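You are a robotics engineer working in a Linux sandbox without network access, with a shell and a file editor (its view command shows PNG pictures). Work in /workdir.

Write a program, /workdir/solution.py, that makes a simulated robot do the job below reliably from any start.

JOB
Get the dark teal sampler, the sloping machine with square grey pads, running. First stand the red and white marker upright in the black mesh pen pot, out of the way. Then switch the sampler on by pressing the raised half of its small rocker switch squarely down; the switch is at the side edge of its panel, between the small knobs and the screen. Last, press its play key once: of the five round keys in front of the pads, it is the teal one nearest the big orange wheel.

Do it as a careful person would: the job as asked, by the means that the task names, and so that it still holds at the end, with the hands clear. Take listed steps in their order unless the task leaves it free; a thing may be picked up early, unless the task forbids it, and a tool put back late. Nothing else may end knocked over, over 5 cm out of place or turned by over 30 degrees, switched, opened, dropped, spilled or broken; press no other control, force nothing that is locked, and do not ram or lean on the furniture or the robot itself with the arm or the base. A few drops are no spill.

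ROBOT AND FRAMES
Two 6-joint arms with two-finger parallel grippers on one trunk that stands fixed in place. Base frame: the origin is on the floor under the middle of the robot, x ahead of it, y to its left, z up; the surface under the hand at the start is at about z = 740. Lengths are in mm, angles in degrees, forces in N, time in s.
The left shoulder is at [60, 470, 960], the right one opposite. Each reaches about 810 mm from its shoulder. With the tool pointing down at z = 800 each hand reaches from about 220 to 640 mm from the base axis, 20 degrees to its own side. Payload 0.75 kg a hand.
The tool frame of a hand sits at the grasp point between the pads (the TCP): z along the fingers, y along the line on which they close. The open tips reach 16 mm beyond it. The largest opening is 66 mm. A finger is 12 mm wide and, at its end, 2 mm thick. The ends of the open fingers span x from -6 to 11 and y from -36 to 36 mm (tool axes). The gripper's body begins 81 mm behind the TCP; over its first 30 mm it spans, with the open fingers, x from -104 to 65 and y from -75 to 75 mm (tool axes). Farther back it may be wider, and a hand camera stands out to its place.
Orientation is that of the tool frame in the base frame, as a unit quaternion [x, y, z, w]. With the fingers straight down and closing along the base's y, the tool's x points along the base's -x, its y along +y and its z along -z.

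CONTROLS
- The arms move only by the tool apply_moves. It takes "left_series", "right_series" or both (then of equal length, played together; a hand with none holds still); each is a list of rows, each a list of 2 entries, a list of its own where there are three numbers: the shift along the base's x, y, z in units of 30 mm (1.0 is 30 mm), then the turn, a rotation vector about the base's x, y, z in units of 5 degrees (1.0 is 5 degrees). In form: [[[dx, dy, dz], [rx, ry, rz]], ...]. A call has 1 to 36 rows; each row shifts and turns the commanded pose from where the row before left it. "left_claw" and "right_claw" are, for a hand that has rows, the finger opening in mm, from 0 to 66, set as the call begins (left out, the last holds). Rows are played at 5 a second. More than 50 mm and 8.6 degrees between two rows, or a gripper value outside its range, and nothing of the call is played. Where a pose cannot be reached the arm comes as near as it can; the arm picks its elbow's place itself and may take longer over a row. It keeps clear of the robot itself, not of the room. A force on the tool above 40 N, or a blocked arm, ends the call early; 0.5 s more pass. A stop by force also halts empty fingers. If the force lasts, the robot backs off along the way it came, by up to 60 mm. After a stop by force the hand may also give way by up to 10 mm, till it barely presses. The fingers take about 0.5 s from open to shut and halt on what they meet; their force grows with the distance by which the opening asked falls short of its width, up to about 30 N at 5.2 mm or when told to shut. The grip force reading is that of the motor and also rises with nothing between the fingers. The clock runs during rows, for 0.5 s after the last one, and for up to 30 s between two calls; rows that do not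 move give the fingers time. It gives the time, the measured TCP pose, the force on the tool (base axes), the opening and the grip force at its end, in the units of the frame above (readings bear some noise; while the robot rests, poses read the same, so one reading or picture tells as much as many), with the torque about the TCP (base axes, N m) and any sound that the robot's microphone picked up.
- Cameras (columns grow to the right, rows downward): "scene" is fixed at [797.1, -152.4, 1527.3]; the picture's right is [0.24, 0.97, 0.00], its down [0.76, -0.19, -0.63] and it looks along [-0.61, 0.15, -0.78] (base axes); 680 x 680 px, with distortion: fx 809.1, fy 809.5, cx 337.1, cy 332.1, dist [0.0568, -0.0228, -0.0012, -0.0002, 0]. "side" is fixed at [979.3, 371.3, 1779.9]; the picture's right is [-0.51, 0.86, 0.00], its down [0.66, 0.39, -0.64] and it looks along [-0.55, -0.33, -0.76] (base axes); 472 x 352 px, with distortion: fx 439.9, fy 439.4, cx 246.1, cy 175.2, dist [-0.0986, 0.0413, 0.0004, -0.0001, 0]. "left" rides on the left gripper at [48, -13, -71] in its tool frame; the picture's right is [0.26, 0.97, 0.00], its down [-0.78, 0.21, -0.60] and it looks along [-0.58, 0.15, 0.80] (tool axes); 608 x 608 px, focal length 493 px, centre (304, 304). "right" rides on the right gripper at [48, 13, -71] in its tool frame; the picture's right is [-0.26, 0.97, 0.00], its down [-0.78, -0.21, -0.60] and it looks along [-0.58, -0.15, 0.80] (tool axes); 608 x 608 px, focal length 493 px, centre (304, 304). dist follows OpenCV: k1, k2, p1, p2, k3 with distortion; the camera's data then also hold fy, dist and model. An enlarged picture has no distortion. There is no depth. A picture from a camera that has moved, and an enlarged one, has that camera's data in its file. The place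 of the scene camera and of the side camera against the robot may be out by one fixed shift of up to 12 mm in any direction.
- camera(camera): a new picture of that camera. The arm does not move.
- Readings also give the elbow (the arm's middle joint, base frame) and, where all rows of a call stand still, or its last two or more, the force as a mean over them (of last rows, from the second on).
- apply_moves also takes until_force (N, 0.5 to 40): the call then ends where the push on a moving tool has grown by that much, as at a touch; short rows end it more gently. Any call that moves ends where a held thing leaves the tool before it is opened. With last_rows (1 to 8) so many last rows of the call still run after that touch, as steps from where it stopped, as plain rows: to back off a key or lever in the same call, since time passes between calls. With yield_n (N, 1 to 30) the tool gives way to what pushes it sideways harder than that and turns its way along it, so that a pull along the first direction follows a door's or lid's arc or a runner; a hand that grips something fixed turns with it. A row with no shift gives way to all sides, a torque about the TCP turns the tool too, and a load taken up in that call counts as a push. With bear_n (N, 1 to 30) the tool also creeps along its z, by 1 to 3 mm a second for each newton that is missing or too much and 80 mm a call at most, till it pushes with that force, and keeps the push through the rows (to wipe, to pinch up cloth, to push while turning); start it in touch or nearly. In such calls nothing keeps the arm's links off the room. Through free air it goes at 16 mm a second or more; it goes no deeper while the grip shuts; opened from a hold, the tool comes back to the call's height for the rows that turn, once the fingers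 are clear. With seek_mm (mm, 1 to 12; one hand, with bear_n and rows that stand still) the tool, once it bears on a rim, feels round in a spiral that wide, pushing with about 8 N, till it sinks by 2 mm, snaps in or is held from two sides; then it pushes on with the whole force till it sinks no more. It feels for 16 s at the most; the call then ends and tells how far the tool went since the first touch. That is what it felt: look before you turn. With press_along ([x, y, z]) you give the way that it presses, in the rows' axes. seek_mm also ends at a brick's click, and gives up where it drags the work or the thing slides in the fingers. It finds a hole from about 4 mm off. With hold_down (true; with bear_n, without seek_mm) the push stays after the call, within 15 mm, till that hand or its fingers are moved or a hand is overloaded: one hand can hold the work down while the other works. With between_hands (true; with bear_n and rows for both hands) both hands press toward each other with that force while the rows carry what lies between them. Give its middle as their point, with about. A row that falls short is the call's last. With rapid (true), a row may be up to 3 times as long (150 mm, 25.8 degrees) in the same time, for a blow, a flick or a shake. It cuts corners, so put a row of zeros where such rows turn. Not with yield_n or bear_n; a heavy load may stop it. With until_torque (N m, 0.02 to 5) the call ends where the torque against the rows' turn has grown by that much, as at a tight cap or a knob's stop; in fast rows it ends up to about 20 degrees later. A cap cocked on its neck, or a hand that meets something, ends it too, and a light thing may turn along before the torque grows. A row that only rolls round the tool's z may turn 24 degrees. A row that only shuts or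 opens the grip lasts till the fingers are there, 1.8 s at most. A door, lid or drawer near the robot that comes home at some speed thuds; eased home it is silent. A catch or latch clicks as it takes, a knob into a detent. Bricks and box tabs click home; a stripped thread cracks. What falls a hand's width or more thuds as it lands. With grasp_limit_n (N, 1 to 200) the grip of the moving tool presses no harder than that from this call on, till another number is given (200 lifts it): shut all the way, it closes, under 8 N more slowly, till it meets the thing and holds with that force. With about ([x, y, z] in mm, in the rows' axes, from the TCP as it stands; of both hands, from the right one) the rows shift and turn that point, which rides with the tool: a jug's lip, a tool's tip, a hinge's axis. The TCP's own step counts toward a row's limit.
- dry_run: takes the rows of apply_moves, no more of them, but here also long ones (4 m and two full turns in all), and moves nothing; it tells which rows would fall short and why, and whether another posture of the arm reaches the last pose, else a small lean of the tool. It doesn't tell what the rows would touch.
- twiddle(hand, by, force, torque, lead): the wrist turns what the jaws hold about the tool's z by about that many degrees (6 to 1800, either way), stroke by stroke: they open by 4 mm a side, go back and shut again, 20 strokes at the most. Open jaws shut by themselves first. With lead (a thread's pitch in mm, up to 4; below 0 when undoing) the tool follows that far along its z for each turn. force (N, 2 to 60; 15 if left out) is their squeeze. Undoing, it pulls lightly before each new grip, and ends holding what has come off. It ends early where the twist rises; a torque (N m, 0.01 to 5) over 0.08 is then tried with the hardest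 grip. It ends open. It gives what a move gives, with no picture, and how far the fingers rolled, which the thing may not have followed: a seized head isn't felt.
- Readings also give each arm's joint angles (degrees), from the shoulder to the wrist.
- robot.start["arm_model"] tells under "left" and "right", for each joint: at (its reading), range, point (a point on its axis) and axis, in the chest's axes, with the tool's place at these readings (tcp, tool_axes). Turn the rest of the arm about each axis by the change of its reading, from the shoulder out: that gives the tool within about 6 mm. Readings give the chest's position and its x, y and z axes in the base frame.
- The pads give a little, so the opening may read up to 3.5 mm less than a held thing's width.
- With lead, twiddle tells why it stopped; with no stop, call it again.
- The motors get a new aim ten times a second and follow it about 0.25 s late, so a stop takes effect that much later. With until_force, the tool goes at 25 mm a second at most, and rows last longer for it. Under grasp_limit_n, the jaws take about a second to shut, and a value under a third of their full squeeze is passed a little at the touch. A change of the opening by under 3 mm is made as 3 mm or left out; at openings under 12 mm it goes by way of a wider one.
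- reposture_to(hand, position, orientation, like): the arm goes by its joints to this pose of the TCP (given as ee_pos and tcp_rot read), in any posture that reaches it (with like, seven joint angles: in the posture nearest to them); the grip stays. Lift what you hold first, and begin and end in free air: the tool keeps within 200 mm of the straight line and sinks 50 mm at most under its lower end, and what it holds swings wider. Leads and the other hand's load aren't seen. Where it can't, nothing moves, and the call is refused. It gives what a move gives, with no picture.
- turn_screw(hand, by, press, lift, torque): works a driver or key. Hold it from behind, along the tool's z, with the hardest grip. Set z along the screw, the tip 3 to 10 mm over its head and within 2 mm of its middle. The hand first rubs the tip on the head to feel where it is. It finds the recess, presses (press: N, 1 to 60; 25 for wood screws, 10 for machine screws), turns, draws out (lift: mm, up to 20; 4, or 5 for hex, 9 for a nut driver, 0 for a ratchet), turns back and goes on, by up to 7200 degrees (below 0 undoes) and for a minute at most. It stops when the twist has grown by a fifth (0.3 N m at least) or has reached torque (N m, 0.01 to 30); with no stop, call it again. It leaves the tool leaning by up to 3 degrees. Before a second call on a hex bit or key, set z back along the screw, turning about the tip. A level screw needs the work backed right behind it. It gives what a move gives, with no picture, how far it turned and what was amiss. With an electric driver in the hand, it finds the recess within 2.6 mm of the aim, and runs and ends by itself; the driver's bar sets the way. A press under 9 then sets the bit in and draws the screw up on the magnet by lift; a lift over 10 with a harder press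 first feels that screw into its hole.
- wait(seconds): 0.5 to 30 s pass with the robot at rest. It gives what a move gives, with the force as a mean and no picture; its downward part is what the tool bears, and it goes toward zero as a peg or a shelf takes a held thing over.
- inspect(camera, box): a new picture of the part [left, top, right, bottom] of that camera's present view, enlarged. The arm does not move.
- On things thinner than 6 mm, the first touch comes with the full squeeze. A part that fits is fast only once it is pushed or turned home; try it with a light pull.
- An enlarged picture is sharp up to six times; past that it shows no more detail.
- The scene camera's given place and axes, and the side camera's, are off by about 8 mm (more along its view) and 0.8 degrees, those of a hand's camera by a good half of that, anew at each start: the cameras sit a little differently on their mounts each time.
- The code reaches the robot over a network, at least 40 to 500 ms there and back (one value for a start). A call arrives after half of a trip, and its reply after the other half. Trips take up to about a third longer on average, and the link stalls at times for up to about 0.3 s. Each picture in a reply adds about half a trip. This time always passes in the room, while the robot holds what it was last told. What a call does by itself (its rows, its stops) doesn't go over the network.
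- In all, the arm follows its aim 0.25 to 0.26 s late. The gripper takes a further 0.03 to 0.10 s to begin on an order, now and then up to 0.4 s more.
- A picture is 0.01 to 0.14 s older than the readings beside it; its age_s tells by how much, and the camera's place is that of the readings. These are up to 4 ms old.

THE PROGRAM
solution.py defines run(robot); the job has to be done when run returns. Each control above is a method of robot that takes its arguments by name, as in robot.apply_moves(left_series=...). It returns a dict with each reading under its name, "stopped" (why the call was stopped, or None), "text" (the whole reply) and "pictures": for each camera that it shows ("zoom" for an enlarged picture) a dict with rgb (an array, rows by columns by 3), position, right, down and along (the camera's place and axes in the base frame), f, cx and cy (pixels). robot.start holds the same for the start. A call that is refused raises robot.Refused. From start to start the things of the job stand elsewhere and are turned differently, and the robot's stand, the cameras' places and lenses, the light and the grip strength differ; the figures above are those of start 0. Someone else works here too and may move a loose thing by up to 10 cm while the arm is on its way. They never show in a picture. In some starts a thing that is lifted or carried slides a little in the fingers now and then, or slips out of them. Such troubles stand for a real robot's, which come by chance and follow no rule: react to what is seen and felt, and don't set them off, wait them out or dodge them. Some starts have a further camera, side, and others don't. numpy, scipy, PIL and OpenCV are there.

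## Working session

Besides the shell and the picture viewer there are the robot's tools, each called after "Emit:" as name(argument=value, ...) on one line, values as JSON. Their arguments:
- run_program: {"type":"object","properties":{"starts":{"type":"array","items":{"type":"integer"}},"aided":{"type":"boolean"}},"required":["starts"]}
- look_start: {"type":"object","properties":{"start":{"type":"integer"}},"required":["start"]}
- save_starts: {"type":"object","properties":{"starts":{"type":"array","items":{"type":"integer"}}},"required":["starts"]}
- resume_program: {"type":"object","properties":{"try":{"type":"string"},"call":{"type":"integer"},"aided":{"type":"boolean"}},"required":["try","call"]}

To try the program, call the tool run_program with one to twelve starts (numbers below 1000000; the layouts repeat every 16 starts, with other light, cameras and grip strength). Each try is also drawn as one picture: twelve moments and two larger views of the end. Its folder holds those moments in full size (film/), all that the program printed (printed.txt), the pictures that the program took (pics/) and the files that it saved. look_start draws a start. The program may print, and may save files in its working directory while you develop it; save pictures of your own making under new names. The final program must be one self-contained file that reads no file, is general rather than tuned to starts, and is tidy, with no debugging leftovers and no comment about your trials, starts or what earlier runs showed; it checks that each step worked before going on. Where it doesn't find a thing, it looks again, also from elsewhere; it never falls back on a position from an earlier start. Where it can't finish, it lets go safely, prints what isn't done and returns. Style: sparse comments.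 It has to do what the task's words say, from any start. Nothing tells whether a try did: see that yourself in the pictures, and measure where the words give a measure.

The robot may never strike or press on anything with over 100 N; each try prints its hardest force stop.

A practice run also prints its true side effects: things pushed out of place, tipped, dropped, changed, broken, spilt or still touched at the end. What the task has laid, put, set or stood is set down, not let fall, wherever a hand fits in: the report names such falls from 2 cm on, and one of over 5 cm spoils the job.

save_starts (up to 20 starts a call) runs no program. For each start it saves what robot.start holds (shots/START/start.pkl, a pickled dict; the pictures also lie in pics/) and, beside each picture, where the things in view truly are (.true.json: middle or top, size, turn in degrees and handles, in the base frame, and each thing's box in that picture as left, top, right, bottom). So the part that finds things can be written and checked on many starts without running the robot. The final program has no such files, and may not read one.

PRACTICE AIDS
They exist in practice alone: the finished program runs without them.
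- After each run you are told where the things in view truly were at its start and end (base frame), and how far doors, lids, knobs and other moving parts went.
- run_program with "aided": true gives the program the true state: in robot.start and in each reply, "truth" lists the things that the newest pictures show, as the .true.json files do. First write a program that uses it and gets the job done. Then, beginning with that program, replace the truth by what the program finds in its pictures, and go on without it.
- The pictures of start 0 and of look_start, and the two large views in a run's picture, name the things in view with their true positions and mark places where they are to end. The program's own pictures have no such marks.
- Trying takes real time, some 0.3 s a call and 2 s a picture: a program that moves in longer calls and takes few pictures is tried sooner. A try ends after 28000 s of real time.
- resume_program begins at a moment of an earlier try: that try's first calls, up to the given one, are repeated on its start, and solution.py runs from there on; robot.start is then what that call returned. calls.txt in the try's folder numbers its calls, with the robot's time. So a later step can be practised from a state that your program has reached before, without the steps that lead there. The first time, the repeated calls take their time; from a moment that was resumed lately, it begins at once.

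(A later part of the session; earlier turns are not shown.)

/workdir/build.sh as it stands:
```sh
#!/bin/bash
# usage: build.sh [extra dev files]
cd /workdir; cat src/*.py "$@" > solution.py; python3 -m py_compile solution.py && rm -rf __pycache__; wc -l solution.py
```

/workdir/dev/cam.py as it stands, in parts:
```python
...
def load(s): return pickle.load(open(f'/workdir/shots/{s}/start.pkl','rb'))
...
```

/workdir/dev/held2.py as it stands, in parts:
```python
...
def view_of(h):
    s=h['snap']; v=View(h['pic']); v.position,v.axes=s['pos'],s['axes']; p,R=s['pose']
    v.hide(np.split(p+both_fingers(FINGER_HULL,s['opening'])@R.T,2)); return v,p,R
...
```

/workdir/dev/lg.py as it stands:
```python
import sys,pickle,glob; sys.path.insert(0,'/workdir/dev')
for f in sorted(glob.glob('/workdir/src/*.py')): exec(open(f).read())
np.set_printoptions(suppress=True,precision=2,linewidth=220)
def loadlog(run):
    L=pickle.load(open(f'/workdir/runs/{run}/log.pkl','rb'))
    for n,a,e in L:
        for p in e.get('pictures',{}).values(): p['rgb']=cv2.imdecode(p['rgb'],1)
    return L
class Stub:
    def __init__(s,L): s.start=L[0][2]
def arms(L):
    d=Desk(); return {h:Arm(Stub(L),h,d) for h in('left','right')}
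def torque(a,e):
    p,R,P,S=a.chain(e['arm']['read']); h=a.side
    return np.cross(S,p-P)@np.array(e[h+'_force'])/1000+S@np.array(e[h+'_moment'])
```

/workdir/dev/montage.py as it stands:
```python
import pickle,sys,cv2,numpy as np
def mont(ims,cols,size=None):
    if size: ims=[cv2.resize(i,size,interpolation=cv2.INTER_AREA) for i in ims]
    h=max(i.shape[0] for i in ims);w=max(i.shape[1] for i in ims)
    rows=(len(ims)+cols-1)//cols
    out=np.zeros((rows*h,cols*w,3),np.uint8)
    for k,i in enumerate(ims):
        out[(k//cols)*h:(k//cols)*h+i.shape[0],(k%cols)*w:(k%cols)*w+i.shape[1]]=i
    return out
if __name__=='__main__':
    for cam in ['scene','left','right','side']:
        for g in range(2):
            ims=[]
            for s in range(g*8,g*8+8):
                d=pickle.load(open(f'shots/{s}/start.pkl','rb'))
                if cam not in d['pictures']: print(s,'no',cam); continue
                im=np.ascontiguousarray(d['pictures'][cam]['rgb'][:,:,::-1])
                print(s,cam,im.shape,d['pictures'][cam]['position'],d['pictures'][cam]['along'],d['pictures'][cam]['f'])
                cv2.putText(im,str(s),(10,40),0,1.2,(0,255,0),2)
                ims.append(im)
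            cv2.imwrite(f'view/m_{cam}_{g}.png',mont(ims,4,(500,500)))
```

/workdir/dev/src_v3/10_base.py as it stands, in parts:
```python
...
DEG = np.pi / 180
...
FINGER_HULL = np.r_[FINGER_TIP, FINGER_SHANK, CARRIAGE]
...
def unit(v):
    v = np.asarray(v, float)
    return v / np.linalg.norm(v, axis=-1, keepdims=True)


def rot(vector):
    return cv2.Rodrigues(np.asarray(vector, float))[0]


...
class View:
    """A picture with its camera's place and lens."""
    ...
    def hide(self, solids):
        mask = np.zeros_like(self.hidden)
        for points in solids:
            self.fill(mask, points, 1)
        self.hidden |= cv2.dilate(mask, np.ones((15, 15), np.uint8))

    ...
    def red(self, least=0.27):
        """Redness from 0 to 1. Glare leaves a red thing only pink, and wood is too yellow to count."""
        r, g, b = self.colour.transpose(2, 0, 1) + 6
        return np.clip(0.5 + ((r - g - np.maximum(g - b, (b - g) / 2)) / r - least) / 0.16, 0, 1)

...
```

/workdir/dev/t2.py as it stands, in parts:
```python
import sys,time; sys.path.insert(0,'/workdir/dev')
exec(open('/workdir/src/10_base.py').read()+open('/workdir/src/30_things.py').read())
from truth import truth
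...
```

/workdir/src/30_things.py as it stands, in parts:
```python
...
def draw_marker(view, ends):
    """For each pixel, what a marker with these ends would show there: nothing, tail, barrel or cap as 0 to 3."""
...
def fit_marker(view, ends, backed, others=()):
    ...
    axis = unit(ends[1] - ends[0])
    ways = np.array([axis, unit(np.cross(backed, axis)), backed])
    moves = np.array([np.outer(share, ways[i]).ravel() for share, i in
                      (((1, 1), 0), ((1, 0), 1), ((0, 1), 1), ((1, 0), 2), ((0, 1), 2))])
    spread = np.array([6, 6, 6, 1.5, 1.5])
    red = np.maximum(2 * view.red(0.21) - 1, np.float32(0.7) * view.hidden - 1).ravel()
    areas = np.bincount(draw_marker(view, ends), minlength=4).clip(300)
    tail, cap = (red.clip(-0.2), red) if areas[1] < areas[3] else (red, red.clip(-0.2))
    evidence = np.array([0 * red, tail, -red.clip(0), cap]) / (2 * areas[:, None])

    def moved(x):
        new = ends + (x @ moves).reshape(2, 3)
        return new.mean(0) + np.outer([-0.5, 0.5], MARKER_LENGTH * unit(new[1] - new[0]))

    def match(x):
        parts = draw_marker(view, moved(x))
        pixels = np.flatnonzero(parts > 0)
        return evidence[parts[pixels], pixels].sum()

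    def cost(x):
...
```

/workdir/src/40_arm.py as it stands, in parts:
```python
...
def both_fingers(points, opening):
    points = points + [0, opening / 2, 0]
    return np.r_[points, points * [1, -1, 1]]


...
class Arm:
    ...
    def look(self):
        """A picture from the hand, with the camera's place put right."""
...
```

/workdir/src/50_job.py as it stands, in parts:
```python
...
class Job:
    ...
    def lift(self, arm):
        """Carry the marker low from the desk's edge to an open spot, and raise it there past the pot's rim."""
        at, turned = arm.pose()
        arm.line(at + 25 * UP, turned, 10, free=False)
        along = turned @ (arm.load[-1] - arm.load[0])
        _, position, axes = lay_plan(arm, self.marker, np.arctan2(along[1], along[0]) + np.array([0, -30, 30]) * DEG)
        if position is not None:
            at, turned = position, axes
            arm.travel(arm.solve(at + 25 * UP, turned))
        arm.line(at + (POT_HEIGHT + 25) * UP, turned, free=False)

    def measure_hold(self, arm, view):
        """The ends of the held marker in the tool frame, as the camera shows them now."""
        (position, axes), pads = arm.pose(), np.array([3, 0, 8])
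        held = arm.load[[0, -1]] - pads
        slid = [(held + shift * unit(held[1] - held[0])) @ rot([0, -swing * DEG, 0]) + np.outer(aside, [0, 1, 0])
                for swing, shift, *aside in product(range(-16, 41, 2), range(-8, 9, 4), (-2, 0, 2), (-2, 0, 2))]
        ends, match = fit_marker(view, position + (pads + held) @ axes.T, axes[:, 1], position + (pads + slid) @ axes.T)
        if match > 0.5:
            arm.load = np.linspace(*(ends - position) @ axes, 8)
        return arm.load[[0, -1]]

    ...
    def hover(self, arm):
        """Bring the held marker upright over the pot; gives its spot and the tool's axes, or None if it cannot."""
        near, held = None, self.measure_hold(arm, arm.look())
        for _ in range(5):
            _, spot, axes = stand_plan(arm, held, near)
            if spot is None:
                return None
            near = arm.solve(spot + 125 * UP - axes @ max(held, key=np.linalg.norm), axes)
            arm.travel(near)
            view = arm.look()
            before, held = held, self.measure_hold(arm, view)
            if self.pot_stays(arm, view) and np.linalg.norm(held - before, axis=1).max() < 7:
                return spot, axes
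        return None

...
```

```bash
cd /workdir && cat > dev/n.sh <<'E'
#!/bin/bash
# n.sh run from to
grep -v "reply \[\]" /workdir/runs/$1/notes.txt | sed 's/ band .*//; s/  */ /g' | grep -v "^#[0-9]* t=[0-9]* \(fit\|sightings\|fingers\)" | awk -v a=$2 -v b=$3 '{n=substr($1,2)+0} n>=a && n<=b' | cut -c1-190
E
chmod +x dev/n.sh; dev/n.sh 033_start25 30 60; echo; dev/n.sh 033_start22 20 85 | grep -v "^.* line\|pick plan"; python3 dev/x3.py '033*'
```

```text
#31 t=68 line l [233.5 138.6 787.3] miss [-0.9 1. 1. ] [ 0.1 0.1 -0.2] F [4.9, -11.4, -8.9] op 18.7 el 93
#32 t=75 travel l [ 62.4 41.5 81.3 -16.2 61.1 109.3] at [329.9 60.2 789.2] miss [ 1.6 -1.9 -0.2]
#33 t=77 line l [328.2 62.1 887.3] miss [-1.5 0.9 0.6] [ 0. -0.1 -0. ] F [-0.1, -0.7, -9.7] op 18.7 el 77
#34 t=77 MARK 0.80 [358.6 90.1 886.7] ax [-75. -61. -25.] moved [28.4 5. ] m [372. 97. 874.]/-140 p [368. 230. 789.]/-116
#34 t=77 HOLD [-107. 2. 12. 28. 0. 12.] 18.7
#35 t=77 MARK 0.60 [359. 89.7 886.5] ax [-75. -62. -25.] moved [0.1 1.4] m [372. 97. 875.]/-140 p [368. 230. 789.]/-116
#35 t=77 HOLD [-107. 2. 12. 28. -0. 13.] 18.7
#36 t=81 travel l [ 56.1 35.7 81.2 0.4 63.1 100.1] at [332.5 63.7 833.3] miss [-0.5 2.1 -0.6]
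#37 t=83 line l [333. 61.6 783.9] miss [-0. 0.5 1.1] [ 0.1 0.2 -0. ] F [0.3, -2.7, 6.2] op 18.7 el 83
#38 t=85 line l [333. 61.6 763.9] miss [0.2 0.1 1.3] [ 0. 0.3 -0. ] F [0.1, 0.3, 9.1] op 16.7 el 83
#40 t=88 line l [333. 61.6 833.9] miss [-0. -0.9 1.7] [-0.1 -0.1 0.2] F [3.9, -5.5, -9.0] op 41.5 el 81
#40 t=88 LAID
#41 t=91 travel l [39.1 17. 96.7 31.7 56. 87.8] at [366.5 109.9 934.6] miss [ 0.3 0.5 -0.1]
#42 t=91 find_marker [358.2 88.5 749.2] m [372. 97. 748.]/-135 p [368. 230. 789.]/-116
#42 t=91 pick plan left 6 [327. 57.8 758.4] held [-101. -0. 49. 25. -0. 0.] lean 0
#42 t=91 pick plan right 24 [327. 57.8 758.4] held [-101. -0. 49. 25. -0. 0.] lean 0
#42 t=91 pick plan left 6 [327. 57.8 758.4] held [-101. -0. 49. 25. -0. 0.] lean 0
#43 t=96 travel l [ 67.2 43.6 73.2 -20.4 72.4 119.5] at [310.1 42.7 813.4] miss [-1.5 -0. -1. ]
#44 t=96 MARK 0.69 [360.3 90.2 749.7] ax [-71. -70. 0.] moved [2.7 2.8] m [372. 97. 748.]/-135 p [368. 230. 789.]/-116
#45 t=97 line l [323.3 54. 779. ] miss [-0.7 -0.6 -0.2] [-0. 0.1 0.1] F [0.6, -3.1, 5.0] op 41.5 el 76
#46 t=97 MARK 0.58 [360.2 90. 749.8] ax [-71. -70. 1.] moved [0.3 0.3] m [372. 97. 748.]/-135 p [368. 230. 789.]/-116
#47 t=99 line l [328.8 59.4 758.4] miss [-0.9 -0. 0.3] [ 0.2 -0.2 0. ] F [0.3, -5.3, 7.4] op 41.5 el 77
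#48 t=99 MARK 0.45 [360.1 89.7 749.9] ax [-72. -70. 1.] moved [0.4 0.4] m [372. 97. 748.]/-135 p [368. 230. 789.]/-116
#50 t=102 line l [328.1 59.2 783.7] miss [-0.2 0.9 -0.5] [ 0.1 0.1 -0.2] F [5.7, -14.1, -9.0] op 17.0 el 77
#51 t=104 travel l [ 62.2 47.7 71.7 -22.1 68.5 116.4] at [356.2 58.8 784.6] miss [-0. 0.8 -0.1]
#52 t=106 line l [356.2 58.1 882.7] miss [-0.5 0.2 1.9] [-0.1 0.3 -0.3] F [0.6, 0.2, -9.0] op 17.0 el 68
#53 t=106 MARK 0.57 [386.9 88.2 877. ] ax [-72. -69. 1.] moved [1. 1.4] m [400. 96. 874.]/-136 p [368. 230. 789.]/-116
#53 t=106 HOLD [-100. -1. 48. 25. -0. -2.] 17.0
#55 t=119 travel l [ 58.7 37.3 73.7 -45.7 121. -45.7] at [356.6 217.9 979.9] miss [-0.5 1. -0.3]
#56 t=119 MARK 0.65 [356.1 224.8 936.5] ax [ 1. -0. 100.] moved [0.7 1. ] m [369. 234. 934.]/50 p [368. 230. 789.]/-116
#56 t=119 HOLD [-100. -1. 48. 25. -0. -3.] 17.0
#56 t=119 find_pot [358. 222. 740.2] 0.61 m [369. 234. 934.]/50 p [368. 230. 789.]/-116
#56 t=119 POTSTAYS True
#57 t=121 line l [357.4 217.3 959.5] miss [ 0.3 -0.6 -1.7] [-0.3 0.2 0.2] F [0.1, -1.3, 5.1] op 17.0 el 75
#58 t=123 line l [357.4 217.3 879.5] miss [ 0.6 1.1 -0.9] [0.1 0. 0.1] F [1.0, -3.0, 5.4] op 17.0 el 77
#59 t=123 MARK 0.69 [358. 225.3 835. ] ax [ -0. -0. 100.] moved [0.4 0.1] m [370. 234. 833.]/78 p [368. 230. 789.]/-116
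#59 t=123 HOLD [-100. -1. 48. 25. -0. -3.] 17.0
#60 t=126 line l [357.4 217.3 855.6] miss [ 1.4 -0.9 1.7] [-0.3 -0.3 0.2] F [-7.8, 12.9, 7.5] op 17.0 el 76

#20 t=56 travel l [ 60.7 31.1 83.9 -0.3 45. 160.7] at [326.3 -1.7 871.9] miss [-1.3 4.3 -0.2]
#22 t=62 travel l [ 27.7 -19.6 132.3 32.1 61.9 79.1] at [252.5 262.1 975.8] miss [ 4.6 -3.4 2.9]
#23 t=62 find_pot [234. 242. 739.8] 0.61 m [303. 91. 749.]/87 p [238. 241. 789.]/-136
#24 t=66 travel l [ 43.9 11.6 105.1 32.9 53.9 85. ] at [308.7 110.6 932.1] miss [-0.8 2.6 -0.8]
#25 t=66 find_marker [295.3 90.2 748.8] m [303. 91. 749.]/87 p [238. 241. 789.]/-136
#26 t=73 travel l [ 66.2 54. 52.9 -9.3 91.9 154.4] at [292. 24.8 810. ] miss [ 0.2 -0.1 -4.2]
#27 t=73 MARK 0.96 [297.3 91.6 749.4] ax [ 5. 100. 0.] moved [2.8 2.3] m [303. 91. 749.]/87 p [238. 241. 789.]/-136
#31 t=76 MARK 0.91 [297.5 91.4 749.7] ax [ 5. 100. 0.] moved [0.4 0.4] m [303. 91. 749.]/87 p [238. 241. 789.]/-136
#33 t=78 MARK 0.85 [297.6 90.8 750. ] ax [ 5. 100. -0.] moved [0.7 0.6] m [303. 91. 749.]/87 p [238. 241. 789.]/-136
#36 t=84 reply ['stopped in row 6 (left hand): the held thing left the tool; the commanded pose is now the measured one']
#36 t=84 LOST check_hold
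#37 t=85 anchor left True aim-read [ -0.5 -16.8 -5.9 -0.3 0.9 -1.2]
#38 t=90 travel l [ 38.6 -9.2 114.2 21.6 81.2 61.4] at [ 236.5 236.4 1005.5] miss [ 1.1 -0.5 2.7]
#39 t=90 find_pot [232. 241. 739.8] 0.68 m [317. 71. 749.]/87 p [238. 241. 789.]/-136
#40 t=97 travel l [ 68.8 8.4 97.3 -15.2 103.6 -28.9] at [213.8 212.4 998.5] miss [-0.2 -0.3 -0.8]
#41 t=97 find_pot [236. 243. 739.8] 0.74 m [317. 71. 749.]/87 p [238. 241. 789.]/-136
#41 t=97 STANDS False m [317. 71. 749.]/87 p [238. 241. 789.]/-136
#42 t=100 travel l [ 39.7 -15.5 120.1 -0.1 75.5 -92.5] at [265.8 299.9 990.7] miss [0. 0.4 0.7]
#43 t=100 find_pot [236. 242. 739.8] 0.48 m [317. 71. 749.]/87 p [238. 241. 789.]/-136
#43 t=100 STANDS False m [317. 71. 749.]/87 p [238. 241. 789.]/-136
#43 t=100 STANDS False m [317. 71. 749.]/87 p [238. 241. 789.]/-136
#44 t=105 travel l [ 69.6 20.5 93.8 -32. 55.9 -126.8] at [308.8 52.5 922.4] miss [ 0.3 0.6 -0.6]
#45 t=105 find_marker [310.1 72. 748.8] m [317. 71. 749.]/87 p [238. 241. 789.]/-136
#46 t=113 travel l [ 48.8 22.5 110.5 15.9 38. -56.3] at [313. 129.1 816.1] miss [-0.4 0. 0.1]
#47 t=113 MARK 0.89 [311.4 71.8 749. ] ax [ 6. 100. 1.] moved [1.5 1.4] m [317. 71. 749.]/87 p [238. 241. 789.]/-136
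#49 t=114 MARK 0.88 [311.8 72.2 749.3] ax [ 5. 100. 1.] moved [0.7 0.7] m [317. 71. 749.]/87 p [238. 241. 789.]/-136
#51 t=116 MARK 0.82 [312.2 72.9 749.6] ax [ 5. 100. 1.] moved [0.8 0.9] m [317. 71. 749.]/87 p [238. 241. 789.]/-136
#54 t=120 travel l [ 50.1 28.1 108.9 18.3 33.5 -57.5] at [312.1 114.6 781.6] miss [-0.6 1.2 -2.5]
#56 t=123 MARK 0.87 [309.4 72.3 873.6] ax [ 6. 100. 1.] moved [1.4 2. ] m [315. 70. 872.]/86 p [238. 241. 789.]/-136
#56 t=123 HOLD [-103. -2. 35. 27. -1. -0.] 18.9
#57 t=132 travel l [ 65.9 24.4 96.9 -26.5 121.9 -24.2] at [238. 256.7 978.4] miss [ 0.7 -1.9 0.5]
#58 t=132 MARK 0.85 [238.5 258.8 938.7] ax [-0. 11. 99.] moved [2.5 2.1] m [244. 260. 935.]/95 p [238. 241. 789.]/-136
#58 t=132 HOLD [-101. -1. 36. 29. -1. -1.] 18.2
#58 t=132 find_pot [236. 242. 739.8] 0.57 m [244. 260. 935.]/95 p [238. 241. 789.]/-136
#58 t=132 POTSTAYS True
#61 t=136 MARK 0.95 [235.6 259.1 836.1] ax [-1. 11. 99.] moved [0.9 1. ] m [241. 260. 833.]/92 p [238. 241. 789.]/-136
#61 t=136 HOLD [-102. 0. 36. 29. -1. 0.] 18.2
#65 t=146 travel l [ 54.7 5.8 97.6 1. 101.6 2.3] at [ 229. 228.2 1003. ] miss [0.5 2.4 1.1]
#66 t=146 find_pot [234. 242. 739.8] 0.64 m [241. 263. 812.]/92 p [238. 241. 789.]/-136
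#67 t=154 travel l [ 24.4 -14.6 123.5 31.3 67.8 116.5] at [281.1 265.5 993. ] miss [-0. 0.9 -1.3]
#68 t=154 find_pot [238. 242. 739.8] 0.47 m [241. 263. 812.]/92 p [238. 241. 789.]/-136
#68 t=154 STANDS True m [241. 263. 812.]/92 p [238. 241. 789.]/-136
#68 t=154 press plan left 17 [ 23. -29. -93.] [ 7.2 -33. 15.4]
#68 t=154 press plan right 29 [ 50. 19. -84.] [ 8.1 -33.7 15.4]
#68 t=154 press plan left 17 [ 23. -29. -93.] [ 7.2 -33. 15.4]
#69 t=164 travel l [ 44. 50.3 48. -13.5 59.3 78.2] at [548.2 53.4 880.6] miss [-1.5 0.6 -1.3]
#73 t=171 reply ['heard: click']
#75 t=174 CLICKS left 7 1
#76 t=182 travel l [ 47.1 32.8 64.5 -2.2 24.6 162.5] at [ 525.3 -27.3 1038.9] miss [ 0.4 -1.7 3.2]
#77 t=182 GLOW 0.91
#77 t=182 press plan left inf False None
#77 t=182 press plan right 4 [ 28. 46. -84.] [ 8.1 -35.2 15.4]
#79 t=191 travel l [ 5. -16.5 102.7 -0. 93.9 -0. ] at [ 330.9 447.7 1084. ] miss [ 1. 1.1 -1. ]
#80 t=197 travel r [ 26.7 37.4 47.9 25.5 79.9 104.8] at [ 538.6 -134.9 1013. ] miss [0.2 0.1 0.2]
#82 t=204 travel r [ 37.6 13.5 91.9 -1.1 34.5 161.7] at [ 492.9 -137.8 1001.9] miss [-0.5 0.8 -3.1]
#84 t=208 travel r [23.9 14.2 95.1 44.6 45.1 74. ] at [ 491.8 -169.5 997. ] miss [1.7 1.6 1.8]
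033_start22 tcp z 821 from [306.  91. 777.] to [317.  71. 749.] moved along -20 across -12 turn -1 | fingers along 0.27 across -0.05
```

```bash
cd /workdir/dev && cat > hv5.py <<'E'
from lg import *
from montage import mont
ims=[]
for spec in sys.argv[1:]:
  run,ks=spec.split(':'); L=loadlog(run)
  for k in map(int,ks.split(',')):
    e=L[k-1][2]; s=e['snap']; v=View(e['pictures'][s['side']]); v.position,v.axes=s['pos'],s['axes']; p,R=s['pose']
    v.hide(np.split(p+both_fingers(FINGER_HULL,s['opening'])@R.T,2))
    class A: load=s['load']; pose=lambda a:(p,R)
    a=A(); got=[]; f0=fit_marker
    def fit_marker(*x): got.append(f0(*x)); return got[-1]
    Job.measure_hold(None,a,v); fit_marker=f0
    ends,m=got[0]; print(k,m,((ends-p)@R).round(),[t for t in e.get('truth',[]) if t['name']=='marker pen'])
    im=cv2.convertScaleAbs(v.rgb[...,::-1],alpha=1.5)
    for E,c in ((ends,(0,255,0)),(p+s['load'][[0,-1]]@R.T,(255,0,255))):
        cs,_=cv2.findContours((draw_marker(v,E).reshape(608,608)%2).astype(np.uint8),cv2.RETR_LIST,cv2.CHAIN_APPROX_NONE); cv2.drawContours(im,cs,-1,c,1)
    cs,_=cv2.findContours((v.red(.21)>.5).astype(np.uint8),cv2.RETR_LIST,cv2.CHAIN_APPROX_NONE); cv2.drawContours(im,cs,-1,(255,255,0),1)
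    ims.append(im)
cv2.imwrite('/workdir/view/a.png',mont(ims,3))
E
python3 hv5.py 033_start25:34,53,56
```

```text
Traceback (most recent call last):
  File "/workdir/dev/hv5.py", line 13, in <module>
    ends,m=got[0]; print(k,m,((ends-p)@R).round(),[t for t in e.get('truth',[]) if t['name']=='marker pen'])
           ~~~^^^
IndexError: list index out of range
```

View /workdir/view/a.png

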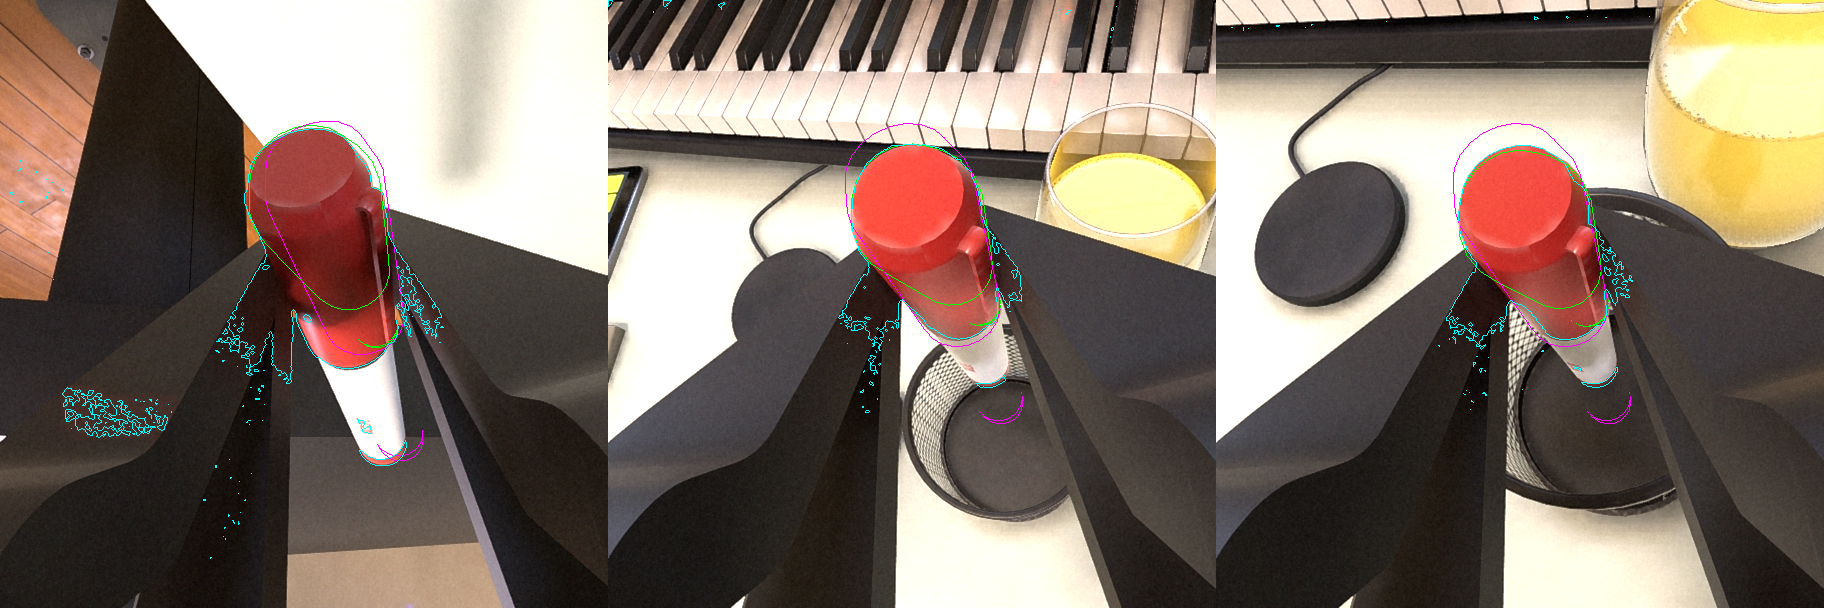

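```bash
cd /workdir/dev && sed -i 's/^    a=A(); got=\[\]; f0=fit_marker/    import lg; a=A(); got=[]; f0=lg.fit_marker/; s/^    def fit_marker(\*x)/    def spy(*x)/; s/^    Job.measure_hold(None,a,v); fit_marker=f0/    lg.fit_marker=spy; Job.measure_hold(None,a,v); lg.fit_marker=f0/' hv5.py && python3 hv5.py 033_start25:34,53,56
```

```text
34 0.8027413343331478 [[-107.    2.   12.]
 [  28.    0.   12.]] [{'name': 'marker pen', 'centre': [372.0, 97.0, 874.0], 'size': [135.0, 20.0, 18.0], 'yaw': -140.0, 'tilt': 24, 'foot_top_z': [861.0, 887.0]}]
53 0.5657186004746191 [[-100.   -1.   48.]
 [  25.   -0.   -2.]] [{'name': 'marker pen', 'centre': [400.0, 96.0, 874.0], 'size': [135.0, 20.0, 18.0], 'yaw': -136.0, 'tilt': 53, 'foot_top_z': [860.0, 887.0]}]
56 0.6537008989418376 [[-100.   -1.   48.]
 [  25.   -0.   -3.]] [{'name': 'marker pen', 'centre': [369.0, 234.0, 934.0], 'size': [135.0, 20.0, 18.0], 'yaw': 50.0, 'tilt': 90, 'foot_top_z': [867.0, 1002.0]}]
```

View /workdir/view/a.png

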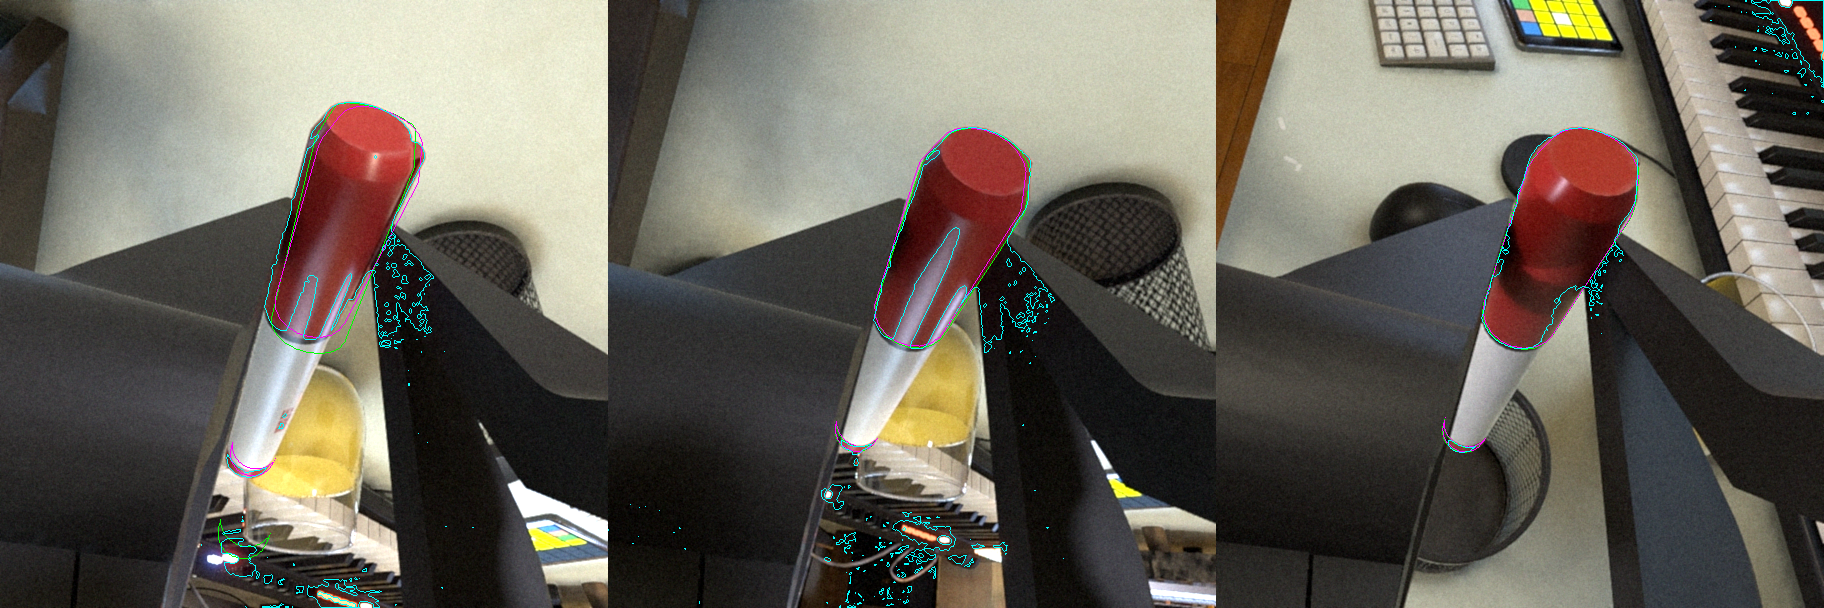

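```bash
cd /workdir && python3 - <<'E'
def sub(f,a,b):
    s=open(f).read(); assert s.count(a)==1,(f,a,s.count(a)); open(f,'w').write(s.replace(a,b))
f='src/30_things.py'
sub(f,'''    evidence = np.array([0 * red, tail, -red.clip(0), cap]) / (2 * areas[:, None])
''','''    evidence = np.array([0 * red, tail, -red.clip(0), cap])
''')
sub(f,'''        parts = draw_marker(view, moved(x))
        pixels = np.flatnonzero(parts > 0)
        return evidence[parts[pixels], pixels].sum()
''','''        image = draw_marker(view, moved(x))
        pixels = np.flatnonzero(image > 0)
        parts = image[pixels]
        return (np.bincount(parts, evidence[parts, pixels], 4) / np.bincount(parts, None, 4).clip(areas)).sum() / 2
''')
f='src/50_job.py'
sub(f,'''        near, held = None, self.measure_hold(arm, arm.look())
''','''        near, held = None, arm.load[[0, -1]]
''')
sub(f,'''        self.measure_hold(arm, arm.look())
        _, position, axes = lay_plan''','''        _, position, axes = lay_plan''')
E
cd dev; python3 hv5.py 033_start25:34,53,56 | cut -c1-80; cat > f3.py <<'E'
from f1 import *
import lg
REF=pickle.load(open('ref.pkl','rb')); rng=np.random.default_rng(int(sys.argv[1])); res=[]
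for h,(ref,rm) in zip(H,REF):
    v,p,R=view_of(h); w=p+h['first']@R.T
    if abs(w[0,2]-w[1,2])<110 or rm<0.41: continue
    capheld=np.linalg.norm(h['first'][1])<50; k=0 if capheld else 1
    a=rng.uniform(-20,5); b=rng.uniform(-4,4); held=h['first']-pads
    first=pads+(held+b*unit(held[1]-held[0]))@rot([0,-a*DEG,0])
    class A: load=np.linspace(*first,8); pose=lambda a:(p,R)
    got=[]; f0=lg.fit_marker
    def spy(*x): got.append(f0(*x)); return got[-1]
    lg.fit_marker=spy; t=time.time(); E=Job.measure_hold(None,A(),v); lg.fit_marker=f0; m=got[0][1]
    res.append((np.linalg.norm((E-ref)[k]),np.linalg.norm((first-ref)[k]),m))
    if res[-1][0]>4: print(h['run'],h['i'],'%.2f'%m,'err %.0f prior err %.0f'%res[-1][:2],'raw err %.0f'%np.linalg.norm(((got[0][0]-p)@R-ref)[k]))
res=np.array(res); print(len(res),'err median/90/max',np.percentile(res[:,0],(50,90,100)),'match',np.percentile(res[:,2],(0,10,50,100)),'%.1fs'%(time.time()-t))
E
python3 f3.py 0 > /tmp/a.txt & python3 f3.py 1 > /tmp/b.txt; wait; cat /tmp/a.txt /tmp/b.txt; python3 t6.py | tail -5
```

```text
34 0.7081141409172342 [[-104.    0.   40.]
 [  27.   -0.    7.]] [{'name': 'marker pen', 'centre': [372.0, 97.0, 874.0], 's
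53 0.5581540382300281 [[-101.   -1.   49.]
 [  25.   -0.   -1.]] [{'name': 'marker pen', 'centre': [400.0, 96.0, 874.0], 's
56 0.6508552346646315 [[-100.   -1.   48.]
 [  25.   -0.   -2.]] [{'name': 'marker pen', 'centre': [369.0, 234.0, 934.0], '
022_start13 37 0.70 err 6 prior err 40 raw err 6
022_start4 30 0.91 err 5 prior err 6 raw err 5
022_start8 39 0.80 err 4 prior err 24 raw err 4
027_start11 66 0.74 err 5 prior err 35 raw err 5
027_start12 35 0.69 err 6 prior err 35 raw err 6
027_start6 35 0.68 err 7 prior err 38 raw err 7
029_start20 97 0.22 err 32 prior err 32 raw err 29
029_start24 34 0.71 err 8 prior err 44 raw err 8
032_start24 78 0.76 err 6 prior err 30 raw err 6
032_start24 81 0.85 err 5 prior err 21 raw err 5
032_start36 63 0.28 err 34 prior err 34 raw err 31
57 err median/90/max [ 1.42  5.96 34.44] match [0.22 0.58 0.76 0.98] 1.0s
022_start13 34 0.83 err 4 prior err 20 raw err 4
022_start13 37 0.75 err 6 prior err 37 raw err 6
022_start8 36 0.75 err 5 prior err 32 raw err 5
022_start8 39 0.77 err 4 prior err 29 raw err 4
023_start13 46 0.76 err 5 prior err 31 raw err 5
027_start12 35 0.70 err 5 prior err 32 raw err 5
029_start20 97 0.46 err 20 prior err 20 raw err 2
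029_start24 41 0.77 err 5 prior err 30 raw err 5
032_start36 63 0.56 err 7 prior err 12 raw err 7
032_start36 75 0.46 err 41 prior err 41 raw err 6
032_start36 78 0.46 err 39 prior err 39 raw err 3
57 err median/90/max [ 1.73  4.94 40.56] match [0.46 0.56 0.77 0.96] 1.1s
029_start20 85 old 0.91 new 0.62 [ 0.5 -0.   0.9] [ 0.4 -0.5 -0.5] 0.1/0.65 0.1/0.55 0.0/0.53
029_start20 87 old 0.93 new 0.56 [ 0.2 -0.   1.4] [ 0.2 -0.4 -0.6] 0.1/0.58 0.1/0.57 0.2/0.45
030_start15 42 old 0.00 new -0.56 [ 4.1  4.6 -0.4] [4.5 4.3 0.1] 3.6/-0.55 6.7/-0.56 2.4/-0.57
030_start15 44 old 0.00 new -0.04 [272.  276.2   0.1] [272.1 276.1   0. ] 3.5/-0.04 8.0/-0.04 2.3/-0.04
[0.71 0.84 0.9 ] [(4, array([0.09, 0.25, 0.62]), array([0.58, 0.77])), (8, array([0.1 , 0.32, 0.85]), array([0.55, 0.73])), (11, array([0.08, 0.32, 1.36]), array([0.45, 0.75]))]
```

```bash
cd /workdir && sed -i 's/        if match > 0.5:\n            arm.load/X/' src/50_job.py && python3 - <<'E'
def sub(f,a,b):
    s=open(f).read(); assert s.count(a)==1,(f,a,s.count(a)); open(f,'w').write(s.replace(a,b))
sub('src/50_job.py','''        if match > 0.5:
            arm.load''','''        if match > 0.4:
            arm.load''')
E
./build.sh dev/spy.py
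```

```text
1357 solution.py
```

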